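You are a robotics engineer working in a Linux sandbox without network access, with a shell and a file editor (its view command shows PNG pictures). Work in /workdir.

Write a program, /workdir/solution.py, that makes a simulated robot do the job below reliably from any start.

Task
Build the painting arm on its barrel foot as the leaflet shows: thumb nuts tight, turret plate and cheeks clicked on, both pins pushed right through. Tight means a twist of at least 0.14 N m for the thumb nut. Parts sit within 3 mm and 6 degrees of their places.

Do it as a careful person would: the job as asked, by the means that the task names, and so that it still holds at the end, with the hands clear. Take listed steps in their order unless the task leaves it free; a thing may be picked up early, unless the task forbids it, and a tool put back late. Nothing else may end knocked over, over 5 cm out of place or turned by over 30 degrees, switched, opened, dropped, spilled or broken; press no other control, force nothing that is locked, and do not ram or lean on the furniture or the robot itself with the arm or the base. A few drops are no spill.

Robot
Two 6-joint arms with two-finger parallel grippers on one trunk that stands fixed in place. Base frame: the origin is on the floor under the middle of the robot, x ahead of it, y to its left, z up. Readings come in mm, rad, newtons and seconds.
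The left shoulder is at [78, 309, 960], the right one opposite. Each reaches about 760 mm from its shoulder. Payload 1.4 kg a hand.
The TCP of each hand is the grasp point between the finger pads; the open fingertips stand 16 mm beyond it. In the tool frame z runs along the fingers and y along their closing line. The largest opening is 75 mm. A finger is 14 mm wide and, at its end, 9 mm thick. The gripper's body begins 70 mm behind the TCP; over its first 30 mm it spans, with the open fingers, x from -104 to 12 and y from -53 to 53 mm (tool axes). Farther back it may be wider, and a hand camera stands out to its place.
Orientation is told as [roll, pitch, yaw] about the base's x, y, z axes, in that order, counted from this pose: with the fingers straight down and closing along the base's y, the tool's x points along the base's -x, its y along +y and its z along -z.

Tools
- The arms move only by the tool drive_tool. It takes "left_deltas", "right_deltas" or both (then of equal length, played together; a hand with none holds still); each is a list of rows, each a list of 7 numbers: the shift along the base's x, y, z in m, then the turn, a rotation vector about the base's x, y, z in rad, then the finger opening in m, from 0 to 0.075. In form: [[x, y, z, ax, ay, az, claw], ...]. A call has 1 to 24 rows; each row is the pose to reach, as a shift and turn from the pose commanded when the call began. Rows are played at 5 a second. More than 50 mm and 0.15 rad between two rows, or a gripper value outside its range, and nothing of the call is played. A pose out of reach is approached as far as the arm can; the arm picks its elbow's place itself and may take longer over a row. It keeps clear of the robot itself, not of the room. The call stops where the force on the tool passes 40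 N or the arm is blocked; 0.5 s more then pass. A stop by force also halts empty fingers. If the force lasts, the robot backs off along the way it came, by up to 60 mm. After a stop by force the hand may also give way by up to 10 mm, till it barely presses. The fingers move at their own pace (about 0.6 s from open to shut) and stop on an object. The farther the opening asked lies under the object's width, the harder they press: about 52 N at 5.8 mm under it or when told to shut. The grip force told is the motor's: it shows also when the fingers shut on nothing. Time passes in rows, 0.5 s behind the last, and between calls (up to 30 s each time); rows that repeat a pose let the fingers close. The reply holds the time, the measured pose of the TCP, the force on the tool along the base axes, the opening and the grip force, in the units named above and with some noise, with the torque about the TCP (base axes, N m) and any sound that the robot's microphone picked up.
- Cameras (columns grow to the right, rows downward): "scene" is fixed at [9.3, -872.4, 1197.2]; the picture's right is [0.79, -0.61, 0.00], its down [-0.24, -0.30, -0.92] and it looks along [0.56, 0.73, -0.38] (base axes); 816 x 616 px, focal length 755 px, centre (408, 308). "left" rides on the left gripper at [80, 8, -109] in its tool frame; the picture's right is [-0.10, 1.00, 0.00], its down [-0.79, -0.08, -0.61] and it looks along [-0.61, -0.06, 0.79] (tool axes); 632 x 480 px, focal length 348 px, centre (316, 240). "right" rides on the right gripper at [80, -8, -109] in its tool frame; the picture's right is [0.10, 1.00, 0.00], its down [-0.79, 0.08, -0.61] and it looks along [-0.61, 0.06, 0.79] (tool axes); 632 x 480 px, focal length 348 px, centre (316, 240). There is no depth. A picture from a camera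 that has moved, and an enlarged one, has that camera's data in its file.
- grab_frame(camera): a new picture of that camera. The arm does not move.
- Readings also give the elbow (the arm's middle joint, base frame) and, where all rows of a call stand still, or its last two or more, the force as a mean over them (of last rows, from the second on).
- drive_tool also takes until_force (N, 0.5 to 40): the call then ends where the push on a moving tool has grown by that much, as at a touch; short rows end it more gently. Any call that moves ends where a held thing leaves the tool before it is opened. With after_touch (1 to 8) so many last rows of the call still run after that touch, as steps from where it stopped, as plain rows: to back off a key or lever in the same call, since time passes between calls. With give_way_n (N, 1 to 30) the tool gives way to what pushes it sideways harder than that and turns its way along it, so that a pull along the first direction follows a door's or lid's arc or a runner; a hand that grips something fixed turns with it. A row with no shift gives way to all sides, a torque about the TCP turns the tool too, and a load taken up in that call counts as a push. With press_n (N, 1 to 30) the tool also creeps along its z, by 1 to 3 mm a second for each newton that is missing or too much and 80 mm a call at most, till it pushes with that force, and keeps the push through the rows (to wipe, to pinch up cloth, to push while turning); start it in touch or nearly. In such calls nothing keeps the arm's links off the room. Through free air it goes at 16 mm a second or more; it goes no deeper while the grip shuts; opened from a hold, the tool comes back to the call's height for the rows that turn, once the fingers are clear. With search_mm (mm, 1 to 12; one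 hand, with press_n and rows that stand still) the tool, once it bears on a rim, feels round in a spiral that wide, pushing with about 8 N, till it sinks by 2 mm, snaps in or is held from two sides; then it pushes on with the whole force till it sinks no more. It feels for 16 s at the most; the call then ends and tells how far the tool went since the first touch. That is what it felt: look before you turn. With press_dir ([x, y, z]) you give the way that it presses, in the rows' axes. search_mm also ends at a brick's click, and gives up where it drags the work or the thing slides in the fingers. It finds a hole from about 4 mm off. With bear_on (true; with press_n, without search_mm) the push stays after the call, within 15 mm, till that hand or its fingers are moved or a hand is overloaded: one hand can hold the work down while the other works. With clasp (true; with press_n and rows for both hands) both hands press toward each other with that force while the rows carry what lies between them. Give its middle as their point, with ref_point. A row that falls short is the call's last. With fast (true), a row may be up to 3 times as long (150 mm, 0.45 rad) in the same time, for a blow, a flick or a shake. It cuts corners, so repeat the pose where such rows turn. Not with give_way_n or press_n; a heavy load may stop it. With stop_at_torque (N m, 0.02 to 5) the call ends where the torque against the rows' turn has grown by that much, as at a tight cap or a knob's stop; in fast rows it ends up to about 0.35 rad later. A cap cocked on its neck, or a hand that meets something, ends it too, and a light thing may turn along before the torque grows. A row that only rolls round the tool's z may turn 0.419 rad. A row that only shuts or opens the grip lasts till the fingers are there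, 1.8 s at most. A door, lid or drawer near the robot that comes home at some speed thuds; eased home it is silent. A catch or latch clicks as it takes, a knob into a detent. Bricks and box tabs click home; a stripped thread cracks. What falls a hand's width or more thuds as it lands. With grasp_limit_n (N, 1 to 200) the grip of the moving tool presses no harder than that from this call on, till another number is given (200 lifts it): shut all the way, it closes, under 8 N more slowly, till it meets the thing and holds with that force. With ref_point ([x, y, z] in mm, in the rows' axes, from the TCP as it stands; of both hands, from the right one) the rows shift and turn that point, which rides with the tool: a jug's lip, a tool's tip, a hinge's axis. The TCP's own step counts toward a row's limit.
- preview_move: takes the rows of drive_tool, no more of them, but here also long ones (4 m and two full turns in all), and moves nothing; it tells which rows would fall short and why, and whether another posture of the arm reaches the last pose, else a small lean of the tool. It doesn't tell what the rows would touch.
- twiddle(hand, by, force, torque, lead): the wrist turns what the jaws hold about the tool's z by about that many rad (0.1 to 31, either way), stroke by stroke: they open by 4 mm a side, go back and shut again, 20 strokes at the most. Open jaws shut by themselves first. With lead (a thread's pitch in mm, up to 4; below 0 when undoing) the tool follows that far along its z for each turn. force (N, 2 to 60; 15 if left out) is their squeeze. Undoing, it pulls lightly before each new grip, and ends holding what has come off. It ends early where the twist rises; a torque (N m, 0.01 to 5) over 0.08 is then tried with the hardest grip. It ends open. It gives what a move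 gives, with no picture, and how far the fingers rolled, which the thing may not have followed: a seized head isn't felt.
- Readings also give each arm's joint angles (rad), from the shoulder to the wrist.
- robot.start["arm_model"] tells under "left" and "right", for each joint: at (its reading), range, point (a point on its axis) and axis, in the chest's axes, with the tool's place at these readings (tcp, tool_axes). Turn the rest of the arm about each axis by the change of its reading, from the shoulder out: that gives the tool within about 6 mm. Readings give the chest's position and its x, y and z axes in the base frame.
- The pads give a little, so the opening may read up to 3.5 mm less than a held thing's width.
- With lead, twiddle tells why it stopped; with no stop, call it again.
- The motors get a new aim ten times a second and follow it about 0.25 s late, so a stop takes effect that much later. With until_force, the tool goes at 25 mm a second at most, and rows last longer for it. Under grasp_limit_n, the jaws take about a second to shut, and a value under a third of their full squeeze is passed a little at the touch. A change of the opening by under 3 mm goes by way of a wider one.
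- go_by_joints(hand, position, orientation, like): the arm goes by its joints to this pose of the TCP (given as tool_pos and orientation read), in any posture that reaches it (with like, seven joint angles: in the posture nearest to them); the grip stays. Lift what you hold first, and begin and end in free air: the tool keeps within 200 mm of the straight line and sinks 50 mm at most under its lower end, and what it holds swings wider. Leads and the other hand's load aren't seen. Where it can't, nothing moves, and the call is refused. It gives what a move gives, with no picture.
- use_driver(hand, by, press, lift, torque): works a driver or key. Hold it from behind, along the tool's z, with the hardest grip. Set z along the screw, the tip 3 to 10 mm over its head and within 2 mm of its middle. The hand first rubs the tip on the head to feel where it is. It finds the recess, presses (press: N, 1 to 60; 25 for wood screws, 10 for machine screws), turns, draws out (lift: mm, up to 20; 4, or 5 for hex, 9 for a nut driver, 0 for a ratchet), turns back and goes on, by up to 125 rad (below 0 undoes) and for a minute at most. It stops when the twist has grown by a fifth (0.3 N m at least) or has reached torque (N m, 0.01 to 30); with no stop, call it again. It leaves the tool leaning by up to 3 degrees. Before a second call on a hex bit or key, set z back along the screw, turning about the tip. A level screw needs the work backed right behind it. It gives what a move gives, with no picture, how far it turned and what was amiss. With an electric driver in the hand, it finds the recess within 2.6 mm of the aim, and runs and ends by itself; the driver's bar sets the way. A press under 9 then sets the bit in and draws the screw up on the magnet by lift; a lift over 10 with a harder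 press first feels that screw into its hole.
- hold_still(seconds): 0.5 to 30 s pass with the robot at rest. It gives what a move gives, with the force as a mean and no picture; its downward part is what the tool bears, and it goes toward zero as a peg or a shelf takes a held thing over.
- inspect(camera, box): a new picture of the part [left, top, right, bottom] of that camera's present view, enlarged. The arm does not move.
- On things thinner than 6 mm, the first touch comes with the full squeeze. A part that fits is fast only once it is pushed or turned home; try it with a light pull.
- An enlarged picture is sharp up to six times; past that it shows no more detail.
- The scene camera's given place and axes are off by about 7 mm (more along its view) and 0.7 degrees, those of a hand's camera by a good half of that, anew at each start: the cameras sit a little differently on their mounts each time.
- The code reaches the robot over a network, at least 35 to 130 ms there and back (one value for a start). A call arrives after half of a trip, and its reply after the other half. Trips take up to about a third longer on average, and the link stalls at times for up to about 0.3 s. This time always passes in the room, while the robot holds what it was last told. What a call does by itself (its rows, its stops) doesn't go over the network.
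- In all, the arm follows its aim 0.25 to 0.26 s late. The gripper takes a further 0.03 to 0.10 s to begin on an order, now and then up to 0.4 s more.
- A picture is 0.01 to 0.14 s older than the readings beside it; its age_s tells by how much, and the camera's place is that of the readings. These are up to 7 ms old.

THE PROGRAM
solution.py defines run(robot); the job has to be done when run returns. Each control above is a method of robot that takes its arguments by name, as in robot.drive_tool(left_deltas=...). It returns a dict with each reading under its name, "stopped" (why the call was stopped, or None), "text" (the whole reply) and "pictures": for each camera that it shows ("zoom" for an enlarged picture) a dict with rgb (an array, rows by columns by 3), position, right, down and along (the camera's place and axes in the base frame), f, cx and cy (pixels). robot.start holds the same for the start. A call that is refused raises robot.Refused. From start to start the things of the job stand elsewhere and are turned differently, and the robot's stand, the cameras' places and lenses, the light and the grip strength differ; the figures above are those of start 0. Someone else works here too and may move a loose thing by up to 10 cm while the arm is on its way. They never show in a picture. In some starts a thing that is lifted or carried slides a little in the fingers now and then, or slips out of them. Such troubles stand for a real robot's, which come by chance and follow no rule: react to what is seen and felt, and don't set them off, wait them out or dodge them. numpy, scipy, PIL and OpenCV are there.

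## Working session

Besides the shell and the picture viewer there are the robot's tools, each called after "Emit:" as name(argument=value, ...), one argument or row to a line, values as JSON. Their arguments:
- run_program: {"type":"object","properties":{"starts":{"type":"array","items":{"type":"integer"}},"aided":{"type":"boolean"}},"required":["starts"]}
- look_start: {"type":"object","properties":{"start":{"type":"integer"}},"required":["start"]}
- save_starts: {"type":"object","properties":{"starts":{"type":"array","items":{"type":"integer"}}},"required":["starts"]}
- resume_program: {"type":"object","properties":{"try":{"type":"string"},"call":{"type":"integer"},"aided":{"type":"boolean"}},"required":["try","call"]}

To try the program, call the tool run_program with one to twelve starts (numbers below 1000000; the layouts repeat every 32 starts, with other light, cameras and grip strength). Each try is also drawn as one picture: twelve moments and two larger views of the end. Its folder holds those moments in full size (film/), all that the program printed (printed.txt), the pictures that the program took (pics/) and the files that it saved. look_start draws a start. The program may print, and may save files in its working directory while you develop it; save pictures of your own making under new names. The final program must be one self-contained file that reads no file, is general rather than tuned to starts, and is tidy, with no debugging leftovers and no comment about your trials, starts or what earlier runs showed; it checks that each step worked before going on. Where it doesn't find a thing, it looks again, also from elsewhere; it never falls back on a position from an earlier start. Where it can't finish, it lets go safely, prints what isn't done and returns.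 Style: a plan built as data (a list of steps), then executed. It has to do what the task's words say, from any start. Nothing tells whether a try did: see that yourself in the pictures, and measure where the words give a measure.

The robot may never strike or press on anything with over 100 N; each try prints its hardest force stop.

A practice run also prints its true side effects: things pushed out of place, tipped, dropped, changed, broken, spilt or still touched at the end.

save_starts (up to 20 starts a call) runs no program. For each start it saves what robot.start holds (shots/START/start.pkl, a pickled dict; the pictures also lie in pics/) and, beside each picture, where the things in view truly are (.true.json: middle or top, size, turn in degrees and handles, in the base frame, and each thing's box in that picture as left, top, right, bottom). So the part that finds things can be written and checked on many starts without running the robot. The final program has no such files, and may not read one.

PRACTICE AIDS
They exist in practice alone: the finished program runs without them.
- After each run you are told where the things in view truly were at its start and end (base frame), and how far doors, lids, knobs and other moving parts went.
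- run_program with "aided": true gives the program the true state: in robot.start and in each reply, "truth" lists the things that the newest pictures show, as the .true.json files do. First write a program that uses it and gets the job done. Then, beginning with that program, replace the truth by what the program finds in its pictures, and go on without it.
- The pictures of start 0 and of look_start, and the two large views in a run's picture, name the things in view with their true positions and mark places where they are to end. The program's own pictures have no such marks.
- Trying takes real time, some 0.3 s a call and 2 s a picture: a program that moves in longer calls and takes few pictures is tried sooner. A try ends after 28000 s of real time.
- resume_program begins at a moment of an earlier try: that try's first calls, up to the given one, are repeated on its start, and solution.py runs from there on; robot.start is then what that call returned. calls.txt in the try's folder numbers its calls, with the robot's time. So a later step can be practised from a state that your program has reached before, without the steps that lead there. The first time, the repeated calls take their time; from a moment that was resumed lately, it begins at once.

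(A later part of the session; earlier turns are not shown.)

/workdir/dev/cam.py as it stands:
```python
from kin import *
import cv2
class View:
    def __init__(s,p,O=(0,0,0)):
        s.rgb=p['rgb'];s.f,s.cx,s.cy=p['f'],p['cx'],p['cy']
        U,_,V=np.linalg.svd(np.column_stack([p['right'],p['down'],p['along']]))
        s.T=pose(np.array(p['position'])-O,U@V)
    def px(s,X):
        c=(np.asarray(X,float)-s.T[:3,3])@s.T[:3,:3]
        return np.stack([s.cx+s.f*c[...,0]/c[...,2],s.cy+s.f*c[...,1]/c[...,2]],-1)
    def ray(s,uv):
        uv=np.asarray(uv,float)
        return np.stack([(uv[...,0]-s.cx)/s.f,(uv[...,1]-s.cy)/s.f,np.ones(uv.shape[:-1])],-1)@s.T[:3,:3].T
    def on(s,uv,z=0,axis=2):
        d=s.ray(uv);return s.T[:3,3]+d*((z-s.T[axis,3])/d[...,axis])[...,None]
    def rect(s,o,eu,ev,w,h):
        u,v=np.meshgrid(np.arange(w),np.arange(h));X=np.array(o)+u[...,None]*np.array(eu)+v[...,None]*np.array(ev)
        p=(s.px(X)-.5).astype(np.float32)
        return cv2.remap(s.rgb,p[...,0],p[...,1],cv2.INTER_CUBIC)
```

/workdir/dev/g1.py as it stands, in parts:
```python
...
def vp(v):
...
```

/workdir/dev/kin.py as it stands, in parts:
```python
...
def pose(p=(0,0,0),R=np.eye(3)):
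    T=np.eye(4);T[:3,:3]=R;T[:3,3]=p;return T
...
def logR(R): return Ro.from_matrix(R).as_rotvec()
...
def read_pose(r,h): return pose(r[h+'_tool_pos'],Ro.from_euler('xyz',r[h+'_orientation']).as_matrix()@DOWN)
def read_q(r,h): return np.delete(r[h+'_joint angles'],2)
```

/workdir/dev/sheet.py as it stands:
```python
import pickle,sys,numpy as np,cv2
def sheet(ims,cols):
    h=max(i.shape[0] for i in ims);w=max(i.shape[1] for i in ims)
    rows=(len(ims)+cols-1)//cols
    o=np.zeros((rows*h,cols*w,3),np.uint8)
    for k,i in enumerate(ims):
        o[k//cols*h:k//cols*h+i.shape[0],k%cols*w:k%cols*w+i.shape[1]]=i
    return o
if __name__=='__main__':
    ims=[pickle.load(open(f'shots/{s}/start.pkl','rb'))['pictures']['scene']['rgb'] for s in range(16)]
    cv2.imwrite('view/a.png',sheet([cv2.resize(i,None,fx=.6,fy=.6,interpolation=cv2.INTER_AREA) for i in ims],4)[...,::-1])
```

View /workdir/view/a.png

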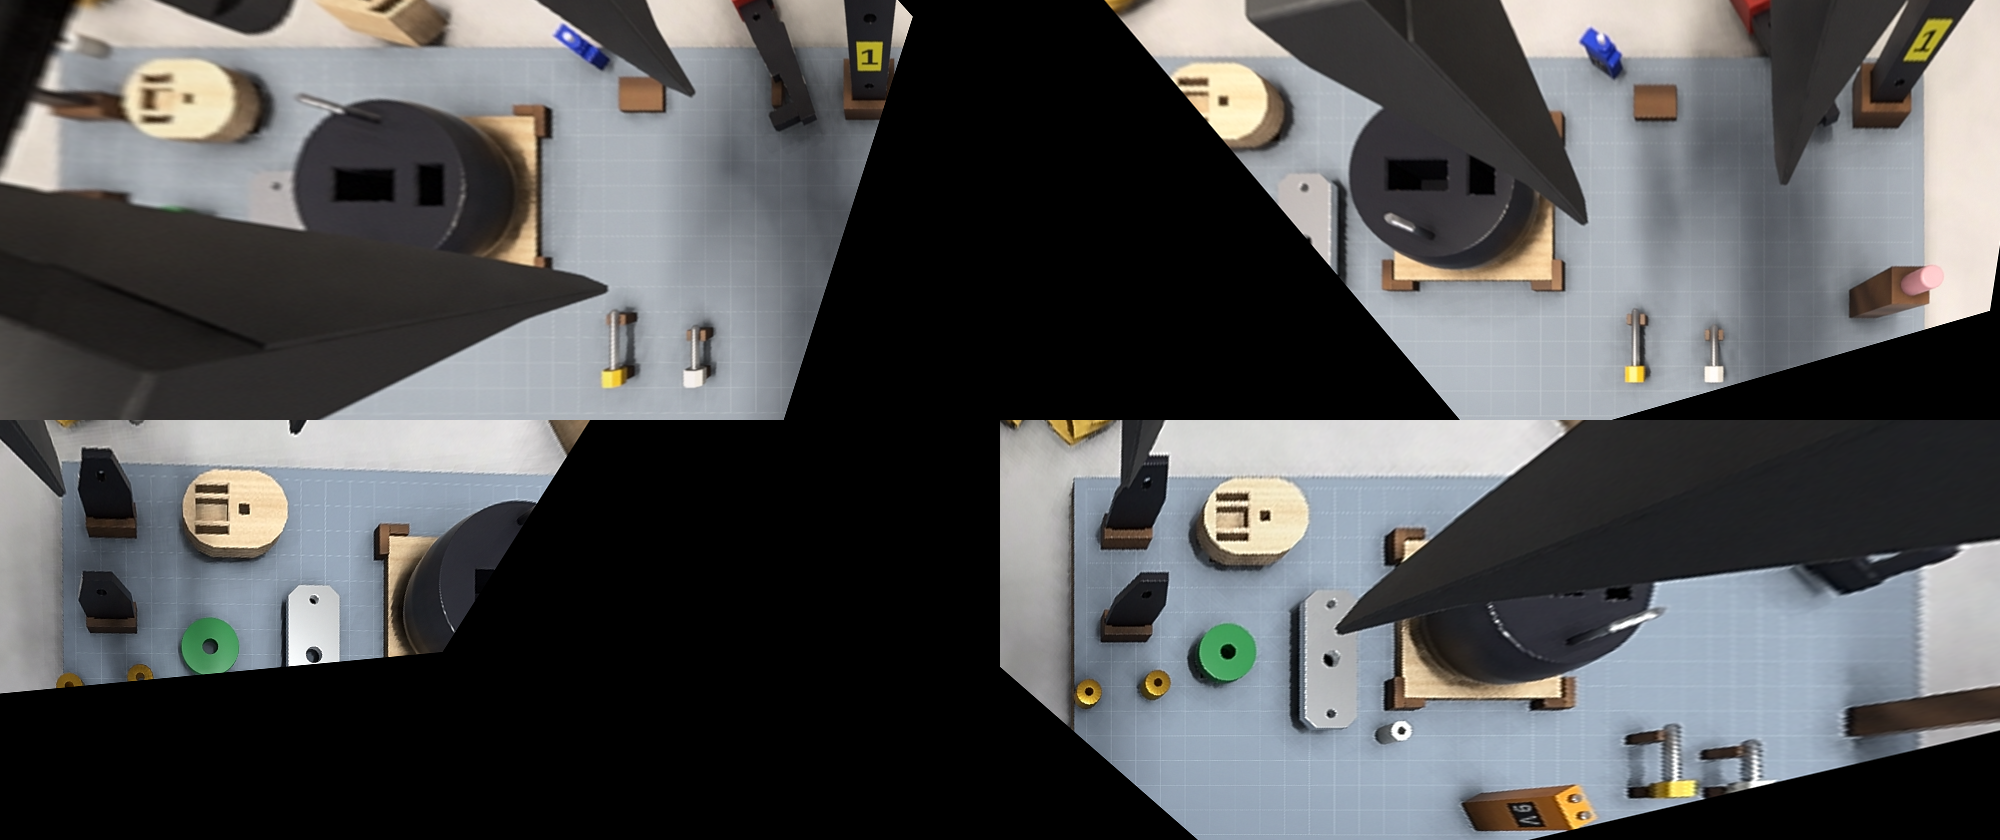

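```bash
cd /workdir; cat > dev/g2.py <<'E'
from g1 import *
from scipy.ndimage import gaussian_filter1d as gf
def sample(img,p):
    sh=p.shape[:-1];p=(p.reshape(sh[0],-1,2)-.5).astype(np.float32)
    o=cv2.remap(img,p[...,0],p[...,1],cv2.INTER_LINEAR,borderMode=cv2.BORDER_REPLICATE)
    return o.reshape(sh+img.shape[2:])
def prep(v):
    if not hasattr(v,'g'):
        v.g=np.log(v.rgb.astype(np.float32).sum(2)+30)
        c=cv2.GaussianBlur(v.rgb.astype(np.float32),(0,0),1.5)
        m=((c[...,2]>c[...,0]*1.06)&(c[...,2]<c[...,0]*1.6)&(c[...,1]>c[...,0]*1.02)&(c[...,1]>55)).astype(np.uint8)
        v.m=cv2.erode(m,np.ones((5,5)),borderValue=0).astype(np.float32)
def comb(v,A,B):
    prep(v);g=v.g;hp=np.clip(cv2.GaussianBlur(g,(0,0),.8)-cv2.GaussianBlur(g,(0,0),2.5),-.03,.03)*v.m
    yy,xx=np.nonzero(v.m[::1,::1]);X=v.on(np.stack([xx,yy],1)+.5);w=hp[yy,xx]
    ok=np.linalg.norm(X-v.T[:3,3],axis=1)<480;X=X[ok]-v.T[:3,3];w=w[ok]
    H=[]
    for k in (0,1):
        h=np.bincount(np.round(X[:,k]*4+2000).astype(int),w,4001);H.append(gf(h,2))
    t=(np.arange(4001)-2000)/4;best=None
    for s in np.arange(.88,1.12,.002):
        tot=0;ph=[]
        for k,a in enumerate((A,B)):
            f=np.bincount((np.mod(t*s,a)/a*40).astype(int)%40,H[k],40);f=gf(f,.7,mode='wrap');tot+=f.max();ph.append((f.argmax()+.5)/40*a)
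        if best is None or tot>best[0]: best=(tot,s,ph)
    _,s,ph=best;v.T[2,3]*=s
    for k,a in enumerate((A,B)): v.T[k,3]+=np.mod(-ph[k]-v.T[k,3]+a/2,a)-a/2
    return s
def measure(v,A,B,r):
    i,j=np.meshgrid(np.arange(-10,9),np.arange(-22,17));i=i.ravel();j=j.ravel()
    X=np.r_[np.c_[i*A,(j+.5)*B,0*i],np.c_[(i+.5)*A,j*B,0*i]];D=np.r_[np.tile([0,1.,0],(len(i),1)),np.tile([1.,0,0],(len(i),1))]
    c=(X-v.T[:3,3])@v.T[:3,:3];ok=c[:,2]>30;X,D=X[ok],D[ok]
    p=v.px(X[:,None]+D[:,None]*np.linspace(-8,8,13)[:,None])
    ok=(p.min((1,2))>2)&(p[...,0].max(1)<v.g.shape[1]-2)&(p[...,1].max(1)<v.g.shape[0]-2)
    X,D,p=X[ok],D[ok],p[ok];ok=sample(v.m,p).min(1)>.9;X,D,p=X[ok],D[ok],p[ok]
    t=p[:,-1]-p[:,0];n=np.c_[-t[:,1],t[:,0]]/np.linalg.norm(t,axis=1)[:,None]
    z=max(1,v.f/600);s=np.arange(-r-4,r+4.1,.5)*z
    pr=sample(v.g,p[:,:,None]+n[:,None,None]*s[:,None]).mean(1)
    R=-gf(pr,2.2,axis=1,order=2,truncate=5)+pr*gf(np.ones(50),2.2,order=2,truncate=5)[25];R=R[:,7:-7];s=s[7:-7]
    k=R[:,1:-1].argmax(1)+1;a=np.arange(len(k));y0,y1,y2=R[a,k-1],R[a,k],R[a,k+1]
    off=s[k]+.5*z*.5*(y0-y2)/np.minimum(y0-2*y1+y2,-1e-9)
    ok=(y1>=y0)&(y1>=y2)&(y1>3e-4)
    return X[ok],D[ok],n[ok],(n*(p[:,6]+n*off[:,None])).sum(1)[ok],np.minimum(y1[ok]/2e-3,1)
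def jac(v,X,n,piv):
    c=(X-v.T[:3,3])@v.T[:3,:3];g=np.c_[n,-(n*c[:,:2]).sum(1)/c[:,2]]*(v.f/c[:,2:])@v.T[:3,:3].T
    return np.c_[g,np.cross(X-piv,g)]
def fine(v,A,B,rs=(4,2.5,1.5)):
    prep(v)
    for r in rs:
        X,D,n,tg,w0=measure(v,A,B,r)
        for it in range(5):
            res=(n*v.px(X)).sum(1)-tg;J=jac(v,X,n,v.T[:3,3]);w=w0/(1+(res/(r/4*max(1,v.f/600)))**2)**2
            d=-np.linalg.solve((J*w[:,None]).T@J+1e-3*np.eye(6),(J*w[:,None]).T@res)
            v.T=pose(v.T[:3,3]-d[:3],rot(-d[3:])@v.T[:3,:3])
    return len(res),np.median(np.abs(res)),w.sum(),(X,D,res,w)
if __name__=='__main__':
  for s in (5,11):
    D=pickle.load(open(f'runs/005_start{s}/log.pkl','rb'));out=[]
    for k,l in enumerate(D['log']):
        if k%4: continue
        v=View(l['pic'],D['O']);p0=v.T[:3,3].copy();vp(v);sc=comb(v,20,20);o=fine(v,20,20)
        T=v.T.copy();e=[]
        for B in (19.6,19.8,20,20.2,20.4):
            v.T=T.copy();comb(v,20,B);e.append(round(fine(v,20,B)[2]))
        print(s,k,round(sc,3),(T[:3,3]-p0).round(1),o[0],round(o[1],2),e)
E
python3 dev/g2.py
```

```text
5 0 0.99 [ 8.2 -4.1 -2.1] 295 0.06 [159, 174, 219, 154, 153]
5 4 1.012 [ 9.5 -5.2  0.6] 178 0.07 [91, 109, 133, 104, 82]
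5 8 0.956 [ 9.  14.3 -2.7] 152 0.08 [80, 92, 103, 91, 75]
5 12 0.97 [ 9.7  2.5 -1.6] 61 0.05 [47, 52, 51, 50, 46]
5 16 0.99 [9.7 1.5 0.8] 199 0.05 [99, 122, 152, 122, 98]
5 20 1.006 [-9.3  1.4  2.9] 209 0.07 [98, 124, 156, 123, 97]
5 24 0.978 [ 2.8 -5.7 -4.3] 288 0.07 [127, 153, 206, 157, 148]
5 28 0.898 [ -9.1   4.1 -23.2] 1 0.0 [1, 1, 1, 1, 1]
5 32 0.98 [ 6.6 -6.6 -5. ] 224 0.07 [96, 134, 169, 113, 81]
5 36 0.986 [ 3.1 -2.2 -2.1] 251 0.06 [120, 151, 178, 172, 149]
5 40 0.984 [ 5.1 -6.6 -3.5] 302 0.13 [91, 147, 185, 151, 111]
11 0 1.02 [-3.2 -6.4  4.9] 323 0.07 [179, 184, 249, 185, 171]
11 4 1.008 [-4.1 -2.8  2.2] 206 0.07 [108, 131, 158, 131, 106]
11 8 1.002 [-5.3 -2.8 -0.3] 192 0.08 [96, 120, 142, 128, 105]
11 12 0.998 [-0.7  9.4 -1.1] 50 0.04 [38, 42, 41, 39, 37]
11 16 1.012 [2.5 8.7 3.7] 130 0.05 [66, 69, 107, 73, 78]
11 20 1.016 [-3.4 -3.9  3.3] 225 0.07 [124, 134, 167, 119, 121]
11 24 1.01 [-8.7 -1.4  3.7] 361 0.08 [131, 178, 246, 209, 165]
11 28 1.0 [-9.2 -2.9  4.3] 215 0.09 [102, 136, 152, 126, 98]
11 32 0.99 [ 8.4 -2.3 -1.8] 362 0.07 [119, 191, 265, 187, 124]
11 36 0.994 [ 7.8 -1.   0.9] 73 0.05 [55, 60, 63, 59, 51]
11 40 1.008 [-9.3 -3.4  2.6] 239 0.07 [121, 153, 183, 177, 153]
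```

```bash
cd /workdir; cat > dev/g3.py <<'E'
from g2 import *
def blob(v,mask,z):
    n,lab,st,c=cv2.connectedComponentsWithStats(mask.astype(np.uint8))
    if n<2: return None
    k=1+st[1:,4].argmax()
    if st[k,4]<300 or st[k,0]<2 or st[k,1]<2 or st[k,0]+st[k,2]>630: return None
    m=(lab==k).astype(np.uint8);cs,h=cv2.findContours(m,cv2.RETR_CCOMP,cv2.CHAIN_APPROX_NONE)
    cs=[c for c,hh in zip(cs,h[0]) if hh[3]>=0 and len(c)>15]
    if not cs: return None
    X=v.on(cs[0][:,0]+.5,z);e=cv2.fitEllipse(X[:,:2].astype(np.float32));return np.array(e[0]),e[1]
for s in (5,11):
    D=pickle.load(open(f'runs/005_start{s}/log.pkl','rb'))
    for k,l in enumerate(D['log']):
        v=View(l['pic'],D['O']);p0=v.T[:3,3].copy();c=v.rgb.astype(float)
        m=(c[...,1]>c[...,0]*1.3)&(c[...,1]>c[...,2]*1.2)
        if m.sum()<900: continue
        vp(v);sc=comb(v,20,20);o=fine(v,20,20)
        b=blob(v,m,14)
        if b: print(s,k,((b[0]-[-30,175]+10)%20-10).round(2),np.round(b[1],1),(v.T[:3,3]-p0-np.r_[b[0]-[-30,175],0]).round(1))
E
python3 dev/g3.py
```

```text
5 23 [9.3  0.99] [7.9 9.5] [-5.4 -6.3 -1.5]
5 26 [8.47 1.1 ] [5.4 7.6] [-1.4 -6.4 -3.7]
5 29 [ 8.85 -1.05] [6. 8.] [-4.8 -5.8 -5. ]
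5 31 [ 8.59 -1.32] [5.9 7.9] [-1.7 -5.2 -5. ]
5 34 [-9.28  0.64] [ 9.8 10. ] [-7.8 -3.   0.1]
5 35 [ 9.06 -0.02] [ 7.7 10.2] [-4.1 -5.7 -3.8]
5 37 [9.47 0.32] [ 9.4 10.4] [-6.3 -5.  -2. ]
5 38 [ 8.76 -1.84] [4.9 7. ] [-4.1 -4.6 -5.8]
5 39 [ 8.23 -0.06] [7.2 9.1] [ 0.1 -5.6 -3.7]
5 41 [ 8.76 -0.65] [6.5 7.8] [-3.  -5.5 -5.2]
5 43 [ 8.85 -0.16] [7.2 9.1] [-3.6 -6.2 -3.6]
11 23 [-9.93  0.64] [10.6 11.1] [ 1.1 -4.1  3.2]
11 26 [9.3  0.92] [8.5 9.7] [ 2.  -3.2  1.6]
11 29 [8.36 1.06] [6.1 7.5] [ 1.6 -0.7  0.4]
11 32 [ 8.74 -1.04] [7.2 9. ] [-0.3 -1.2 -1.8]
11 34 [ 8.82 -1.36] [6.9 8.6] [-1.4  0.9 -2.7]
11 35 [ 8.94 -1.6 ] [5.  7.1] [-1.2  1.5 -2.2]
11 37 [-9.22  0.66] [ 9.8 10.7] [ 0.1 -7.3  3.8]
11 38 [-9.91  1.71] [ 9.5 10.8] [ 0.1 -2.4 -2.2]
11 39 [9.09 0.08] [ 8.7 10.6] [ 0.9 -2.7  0.7]
11 41 [9.39 0.42] [ 9.9 11. ] [ 1.3 -4.6  2.1]
11 42 [ 8.78 -1.68] [6.  7.9] [ 0.5 -0.6 -1. ]
11 43 [8.43 0.12] [7.9 9.9] [-0.8 -0.1 -0.8]
```

```bash
cd /workdir; cat > dev/hb.py <<'E'
import pickle,sys
from g2 import *
class H:
    def __init__(s,robot):
        s.robot=robot;s.last=robot.start;s.cmd={h:read_pose(s.last,h) for h in SIDE};s.log=[];s.wid={h:75 for h in SIDE}
        s.things=robot.start['truth']
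        b=[t for t in s.things if t['name']=='bridge plate'][0]['centre'];s.O=np.array([b[0]+35+10,b[1]-95,752])
    def move(s,h,T,w=None,**k):
        if w is not None: s.wid[h]=w
        C=s.cmd[h];d=T[:3,3]-C[:3,3];a=logR(T[:3,:3]@C[:3,:3].T)
        n=int(max(np.linalg.norm(d)/40,np.linalg.norm(a)/.13))+2
        s.last=s.robot.drive_tool(**{h+'_deltas':[[*(d*min(i+1,n)/n/1e3),*(a*min(i+1,n)/n),s.wid[h]/1e3] for i in range(min(n+2,24))]},**k)
        s.cmd[h]=T
        if s.last['stopped'] or 'out of reach' in s.last['text']: print(s.last['stopped'],s.last['text'][-400:])
    def shot(s,h,cam,box=None,tag=''):
        r=s.robot.inspect(camera=cam,box=[float(b) for b in box]) if box is not None else s.robot.grab_frame(camera=cam)
        p=list(r['pictures'].values())[0];L=s.last
        s.log.append(dict(h=h,cam=cam,tag=tag,pic=p,cmd=s.cmd[h].copy(),T=read_pose(L,h),q=read_q(L,h),w=L[h+'_width'],F=L[h+'_force'],zoom=box is not None))
        return View(p,s.O)
    def zoom(s,h,cam,v,X,size,tag):
        u=v.px(X);r=v.f*size/np.linalg.norm(X-v.T[:3,3])/2;H_,W=v.rgb.shape[:2];a=r*W/H_
        u=np.clip(u,[a,r],[W-a,H_-r])
        return s.shot(h,cam,[u[0]-a,u[1]-r,u[0]+a,u[1]+r],tag)
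    def save(s): pickle.dump(dict(O=s.O,log=s.log,things=s.things),open('log.pkl','wb'))
def okq(q): return q is not None and (q>LO+.06).all() and (q<HI-.06).all() and q[2]>.45
E
cat > solution.py <<'E'
import sys
sys.path.insert(0,'/workdir/dev')
from hb import *
def run(robot):
    m=H(robot);O=m.O
    things=[(t['name'],np.array(t['centre']),max(t['size'])) for t in m.things]
    things=[t for k,t in enumerate(things) if t[0] not in [u[0] for u in things[:k]]]
    things+=[('cheek',O+[-15,250,28],60),('barrel',O+[10,-30,25],150),('pockets',O+[10,-30,50],80),('rests',O+[80,-200,5],120)]
    for h in SIDE: m.move(h,pose([200,-SIDE[h]*430,1000],DOWN))
    sv=m.shot('left','scene')
    for n,c,sz in things: m.zoom('left','scene',sv,c-O,max(sz*1.3,110),n)
    for h in SIDE:
        s=SIDE[h]
        for n,c,sz in sorted(things,key=lambda t:t[1][1]):
            if (c[1]>0)!=(h=='left') and n not in('barrel','pockets'): continue
            az=np.arctan2(c[1]+300*s,c[0]-60)
            for yaw,tilt,look in ((-1.2,.0,.3),(0,-.15,.05),(1.2,0,.3)):
                for dt in (0,.15,.3,.45):
                    R=rz(az)@ry(-dt)@rz(yaw)@ry(-tilt)@DOWN
                    d=R@[-np.sin(look+.15),0,np.cos(look+.15)]
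                    for dist in range(150,330,10):
                        T=pose(c-d*dist-R@[80,0,-109],R);p=T[:3,3]-O
                        if p[2]>(145 if p[1]<-230 else 105): break
                    if okq(ik(h,T)): break
                else: continue
                up=T.copy();up[2,3]=max(up[2,3],m.cmd[h][2,3],900)
                if np.linalg.norm(T[:3,3]-m.cmd[h][:3,3])>200 and okq(ik(h,up)): m.move(h,up)
                m.move(h,T);v=m.shot(h,h,tag=n)
                try: vp(v);comb(v,20,20);fine(v,20,20)
                except Exception: v=View(m.log[-1]['pic'],O)
                m.zoom(h,h,v,c-O,max(sz*1.25,45),n)
        m.move(h,pose([200,-s*430,1000],DOWN))
    m.save()
E
```

```text
(no output)
```

Emit:
run_program(
  starts=[11,15],
  aided=true,
)

```text
start 11: the program ran to its end; ended at 256 s after 204 calls; force stops 0; side effects: none; picture: runs/006_start11/film.png
truly, at the start (base frame, mm): base servo middle [208.0, -290.0, 770.0], turned -90.0 degrees; battery middle [258.0, -109.0, 776.0], turned -62.0 degrees; spacer middle [320.0, -35.0, 758.0], turned -104.0 degrees; spacer middle [580.0, 158.0, 746.0], turned 7.0 degrees; bridge plate middle [375.0, 20.0, 762.0], turned -90.0 degrees; bearing ring middle [380.0, 100.0, 763.0], turned -90.0 degrees; upper link middle [490.0, -425.0, 809.0], turned -90.0 degrees; forearm middle [485.0, -333.0, 771.0], turned -138.0 degrees; shoulder pin middle [296.0, -235.0, 767.0], turned -90.0 degrees; elbow pin middle [290.0, -295.0, 767.0], turned -90.0 degrees; wrist block middle [579.0, -219.0, 751.0], turned 30.0 degrees; wrist servo middle [293.0, -430.0, 767.0], turned 10.0 degrees; pink wrist brush middle [330.0, -415.0, 799.0], turned -90.0 degrees; thumb nut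 middle [357.0, 153.0, 758.0], turned -70.0 degrees; thumb nut middle [350.0, 206.0, 758.0], turned 61.0 degrees; turret plate middle [480.0, 82.0, 765.0], turned -90.0 degrees
truly, at the end (base frame, mm): base servo middle [208.0, -290.0, 770.0], turned -90.0 degrees; battery middle [258.0, -109.0, 776.0], turned -62.0 degrees; spacer middle [320.0, -35.0, 758.0], turned -104.0 degrees; spacer middle [580.0, 158.0, 746.0], turned 7.0 degrees; bridge plate middle [375.0, 20.0, 762.0], turned -90.0 degrees; bearing ring middle [380.0, 100.0, 763.0], turned -90.0 degrees; upper link middle [490.0, -425.0, 809.0], turned -90.0 degrees; forearm middle [485.0, -333.0, 771.0], turned -138.0 degrees; shoulder pin middle [296.0, -235.0, 767.0], turned -90.0 degrees; elbow pin middle [290.0, -295.0, 767.0], turned -90.0 degrees; wrist block middle [579.0, -219.0, 751.0], turned 30.0 degrees; wrist servo middle [293.0, -430.0, 767.0], turned 10.0 degrees; pink wrist brush middle [330.0, -415.0, 799.0], turned -90.0 degrees; thumb nut middle [357.0, 153.0, 758.0], turned -70.0 degrees; thumb nut middle [350.0, 206.0, 758.0], turned 61.0 degrees; turret plate middle [480.0, 82.0, 765.0], turned -90.0 degrees
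None oint angles: [-0.093, -0.284, 0.0, 2.548, 0.876, 1.573, 0.852]
right_elbow: [5.7, -291.7, 1212.6]
right hand out of reach, approached as far as the arm can: row 19 (row 19: the arm would meet the robot's body; short by 3.0 mm and 0.07 rad)
right joints allow a turn about the tool's z of: [0.0, -0.524]
chest position: [0.0, 0.1, 960.2]
chest axes: [[1.0, 0.0, 0.0], [0.0, 1.0, 0.0], [0.0, 0.0, 1.0]]
None 0.002, 0.005, 0.148]
right_force: [-0.9, 0.4, 0.2]
right_wrist_torque: [-0.02, -0.02, -0.02]
right_width: 74.8
right_finger_force: 0.1
right_joint angles: [-0.586, -0.154, 0.0, 1.878, 1.422, 1.574, -0.733]
right_elbow: [43.1, -286.8, 1221.5]
left joints allow a turn about the tool's z of: [1.047, 0.0]
chest position: [0.0, 0.1, 960.2]
chest axes: [[1.0, 0.0, 0.0], [0.0, 1.0, 0.0], [0.0, 0.0, 1.0]]
None 02, 0.005, 0.148]
right_force: [-0.4, -0.2, -0.6]
right_wrist_torque: [-0.03, -0.01, -0.01]
right_width: 74.8
right_finger_force: 0.1
right_joint angles: [-0.586, -0.154, 0.0, 1.878, 1.422, 1.574, -0.735]
right_elbow: [43.1, -286.8, 1221.5]
left joints allow a turn about the tool's z of: [0.0, -1.571]
chest position: [0.0, 0.1, 960.2]
chest axes: [[1.0, 0.0, 0.0], [0.0, 1.0, 0.0], [0.0, 0.0, 1.0]]
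None 0.002, 0.005, 0.148]
right_force: [-0.8, 0.0, 0.0]
right_wrist_torque: [-0.02, -0.04, -0.04]
right_width: 74.8
right_finger_force: 0.0
right_joint angles: [-0.586, -0.154, 0.0, 1.878, 1.422, 1.574, -0.735]
right_elbow: [43.1, -286.8, 1221.5]
left joints allow a turn about the tool's z of: [1.396, 0.0]
chest position: [0.0, 0.1, 960.2]
chest axes: [[1.0, 0.0, 0.0], [0.0, 1.0, 0.0], [0.0, 0.0, 1.0]]
None 0.002, 0.005, 0.148]
right_force: [0.3, -0.3, -0.6]
right_wrist_torque: [-0.01, 0.0, -0.01]
right_width: 74.8
right_finger_force: 0.1
right_joint angles: [-0.586, -0.154, 0.0, 1.878, 1.422, 1.574, -0.735]
right_elbow: [43.1, -286.8, 1221.5]
left joints allow a turn about the tool's z of: [0.0, -4.189]
chest position: [0.0, 0.1, 960.2]
chest axes: [[1.0, 0.0, 0.0], [0.0, 1.0, 0.0], [0.0, 0.0, 1.0]]
None : [0.002, 0.005, 0.148]
right_force: [0.5, 0.0, 0.6]
right_wrist_torque: [-0.04, 0.0, -0.02]
right_width: 74.8
right_finger_force: 0.1
right_joint angles: [-0.586, -0.154, 0.0, 1.878, 1.422, 1.573, -0.735]
right_elbow: [43.1, -286.8, 1221.5]
left joints allow a turn about the tool's z of: [0.873, 0.0]
chest position: [0.0, 0.1, 960.2]
chest axes: [[1.0, 0.0, 0.0], [0.0, 1.0, 0.0], [0.0, 0.0, 1.0]]

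start 15: the program ran to its end; ended at 259 s after 196 calls; force stops 0; side effects: none; picture: runs/006_start15/film.png
truly, at the start (base frame, mm): base servo middle [285.0, 159.0, 782.0], turned 2.0 degrees; battery middle [572.0, 360.0, 776.0], turned 105.0 degrees; spacer middle [509.0, 446.0, 746.0], turned -159.0 degrees; spacer middle [529.0, 401.0, 746.0], turned -59.0 degrees; bridge plate middle [425.0, 170.0, 762.0], turned -90.0 degrees; bearing ring middle [430.0, 250.0, 763.0], turned -90.0 degrees; upper link middle [540.0, -275.0, 809.0], turned -90.0 degrees; forearm middle [433.0, -207.0, 771.0], turned 162.0 degrees; shoulder pin middle [346.0, -85.0, 767.0], turned -90.0 degrees; elbow pin middle [340.0, -145.0, 767.0], turned -90.0 degrees; wrist block middle [601.0, 142.0, 756.0], turned 97.0 degrees; wrist servo middle [266.0, -76.0, 755.0], turned -141.0 degrees; pink wrist brush middle [380.0, -265.0, 799.0], turned -90.0 degrees; thumb nut middle [364.0, 299.0, 758.0], turned 170.0 degrees; thumb nut middle [391.0, 359.0, 758.0], turned 63.0 degrees; turret plate middle [530.0, 232.0, 765.0], turned -90.0 degrees
truly, at the end (base frame, mm): base servo middle [285.0, 159.0, 782.0], turned 2.0 degrees; battery middle [572.0, 360.0, 776.0], turned 105.0 degrees; spacer middle [509.0, 446.0, 746.0], turned -159.0 degrees; spacer middle [529.0, 401.0, 746.0], turned -59.0 degrees; bridge plate middle [425.0, 170.0, 762.0], turned -90.0 degrees; bearing ring middle [430.0, 250.0, 763.0], turned -90.0 degrees; upper link middle [540.0, -275.0, 809.0], turned -90.0 degrees; forearm middle [433.0, -207.0, 771.0], turned 162.0 degrees; shoulder pin middle [346.0, -85.0, 767.0], turned -90.0 degrees; elbow pin middle [340.0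, -145.0, 767.0], turned -90.0 degrees; wrist block middle [601.0, 142.0, 756.0], turned 97.0 degrees; wrist servo middle [266.0, -76.0, 755.0], turned -141.0 degrees; pink wrist brush middle [380.0, -265.0, 799.0], turned -90.0 degrees; thumb nut middle [364.0, 299.0, 758.0], turned 170.0 degrees; turret plate middle [530.0, 232.0, 765.0], turned -90.0 degrees; shoulder cheek middle [455.0, 325.0, 780.0], turned -90.0 degrees
chest axes: [[1.0, 0.0, 0.0], [0.0, 1.0, 0.0], [0.0, 0.0, 1.0]]
None  [-0.088, 0.005, -0.916]
right_force: [0.1, 0.3, 0.2]
right_wrist_torque: [0.0, -0.03, 0.02]
right_width: 75.1
right_finger_force: 0.1
right_joint angles: [-0.719, -0.185, 0.0, 1.915, 1.435, 1.655, 0.199]
right_elbow: [39.7, -282.7, 1218.1]
left joints allow a turn about the tool's z of: [4.189, 0.0]
chest position: [-0.0, 0.1, 959.9]
chest axes: [[1.0, 0.0, 0.0], [0.0, 1.0, 0.0], [0.0, 0.0, 1.0]]
None 0.4, -0.3, 0.2]
right_mean force: [-0.15, -0.02, 0.1]
right_wrist_torque: [-0.03, 0.04, 0.0]
right_width: 75.1
right_finger_force: 0.0
right_joint angles: [-0.719, -0.185, 0.0, 1.915, 1.435, 1.655, 0.199]
right_elbow: [39.7, -282.7, 1218.1]
left joints allow a turn about the tool's z of: [4.363, 0.0]
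chest position: [-0.0, 0.1, 959.9]
chest axes: [[1.0, 0.0, 0.0], [0.0, 1.0, 0.0], [0.0, 0.0, 1.0]]
None 088, 0.005, -0.916]
right_force: [-0.7, -0.4, 0.5]
right_wrist_torque: [0.0, -0.04, -0.01]
right_width: 75.1
right_finger_force: 0.0
right_joint angles: [-0.719, -0.185, 0.0, 1.915, 1.435, 1.655, 0.197]
right_elbow: [39.7, -282.7, 1218.1]
left joints allow a turn about the tool's z of: [1.92, -2.269]
chest position: [-0.0, 0.1, 959.9]
chest axes: [[1.0, 0.0, 0.0], [0.0, 1.0, 0.0], [0.0, 0.0, 1.0]]
None [-0.088, 0.005, -0.916]
right_force: [0.0, 0.4, -0.5]
right_wrist_torque: [0.0, 0.02, -0.02]
right_width: 75.1
right_finger_force: 0.0
right_joint angles: [-0.719, -0.185, 0.0, 1.915, 1.435, 1.655, 0.197]
right_elbow: [39.7, -278.1, 1220.3]
left joints allow a turn about the tool's z of: [4.189, 0.0]
chest position: [-0.0, 0.1, 959.9]
chest axes: [[1.0, 0.0, 0.0], [0.0, 1.0, 0.0], [0.0, 0.0, 1.0]]
None 88, 0.005, -0.916]
right_force: [-0.5, -0.2, -1.0]
right_wrist_torque: [-0.01, -0.03, 0.0]
right_width: 75.1
right_finger_force: 0.0
right_joint angles: [-0.719, -0.185, 0.0, 1.915, 1.435, 1.655, 0.197]
right_elbow: [39.7, -278.1, 1220.3]
left joints allow a turn about the tool's z of: [1.92, -2.269]
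chest position: [-0.0, 0.1, 959.9]
chest axes: [[1.0, 0.0, 0.0], [0.0, 1.0, 0.0], [0.0, 0.0, 1.0]]
None .088, 0.005, -0.916]
right_force: [-1.0, 0.4, 0.5]
right_wrist_torque: [-0.04, -0.02, -0.01]
right_width: 75.1
right_finger_force: 0.0
right_joint angles: [-0.719, -0.185, 0.0, 1.915, 1.435, 1.655, 0.197]
right_elbow: [39.7, -278.1, 1220.3]
left joints allow a turn about the tool's z of: [4.189, 0.0]
chest position: [-0.0, 0.1, 959.9]
chest axes: [[1.0, 0.0, 0.0], [0.0, 1.0, 0.0], [0.0, 0.0, 1.0]]
```

```bash
cd /workdir; cat > dev/show.py <<'E'
import sys
from sheet import *
def gam(i,g=.65): return (255*(i/255.)**g).astype(np.uint8)
def zs(tags,runs=('006_start11','006_start15'),cam=None):
    o=[]
    for r in runs:
        L=pickle.load(open(f'runs/{r}/log.pkl','rb'))['log']
        o+=[(r,k,l) for k,l in enumerate(L) if l['zoom'] and l['tag'] in tags and (cam is None or (l['cam']=='scene')==(cam=='scene'))]
    return o
if __name__=='__main__':
    ims=[]
    for t in sys.argv[2:]:
        for r,k,l in zs([t],(sys.argv[1],))[:4]:
            i=cv2.resize(gam(l['pic']['rgb']),(500,380),interpolation=cv2.INTER_AREA);cv2.putText(i,f'{k} {t}',(3,14),0,.5,(255,0,0));ims.append(i)
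    cv2.imwrite('view/a.png',sheet(ims,4)[...,::-1])
E
python3 dev/show.py 006_start15 'base servo' battery spacer 'thumb nut'
```

```text
(no output)
```

View /workdir/view/a.png

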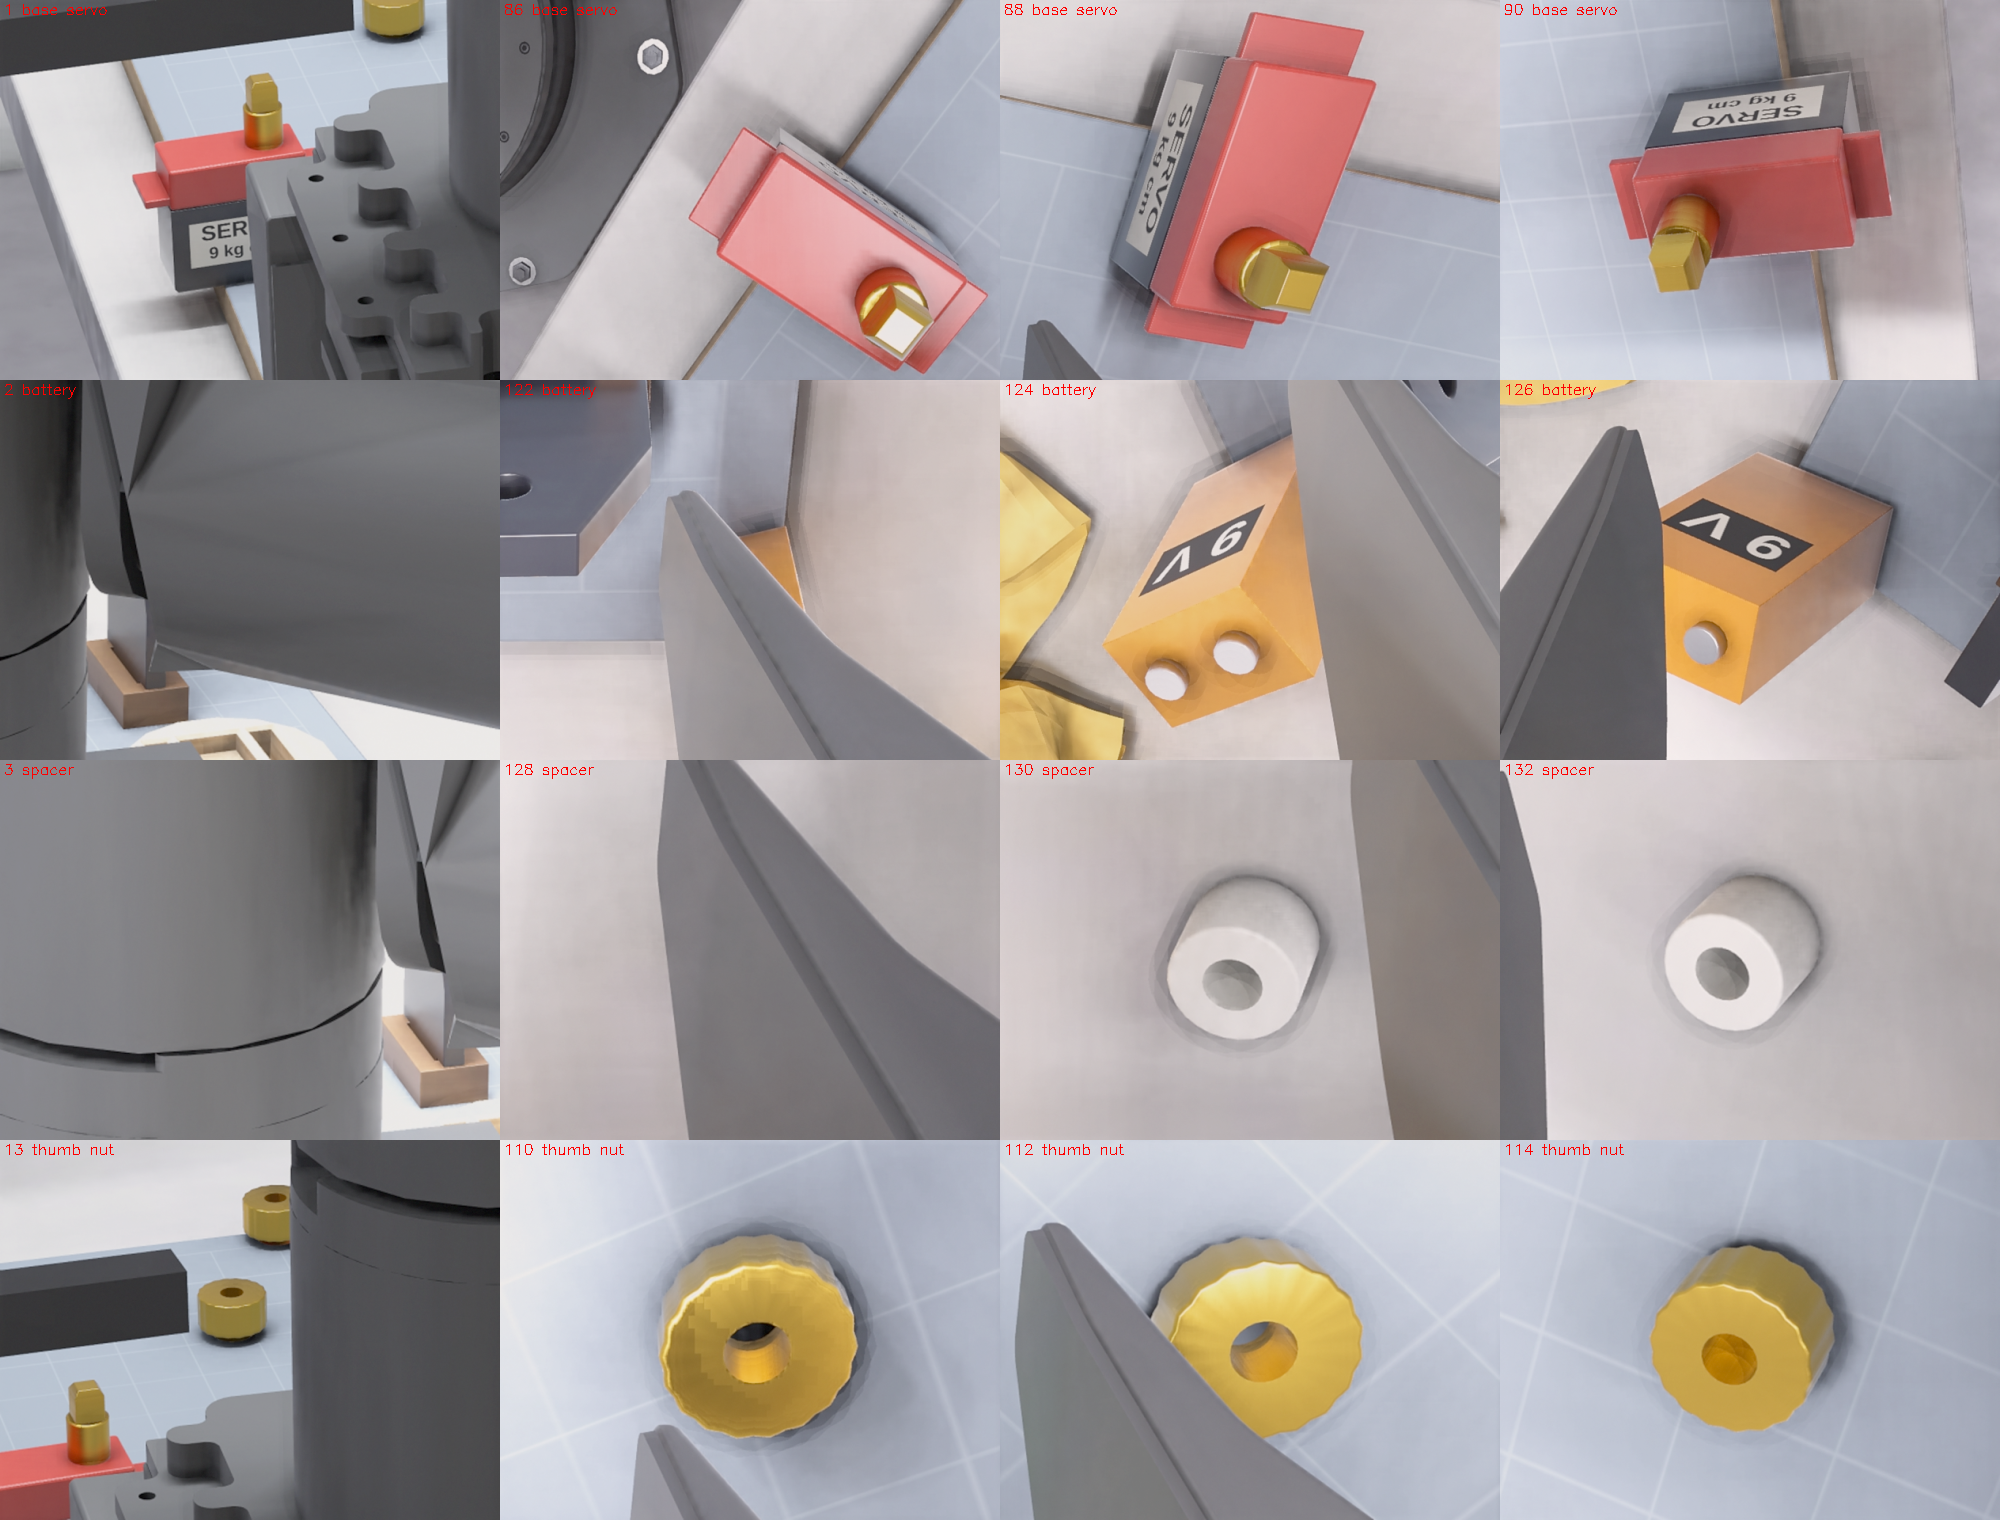

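```bash
cd /workdir; python3 dev/show.py 006_start11 'bridge plate' 'turret plate' cheek pockets; cp view/a.png view/b.png;  python3 dev/show.py 006_start11 'upper link' forearm 'wrist block' 'wrist servo'
```

```text
(no output)
```

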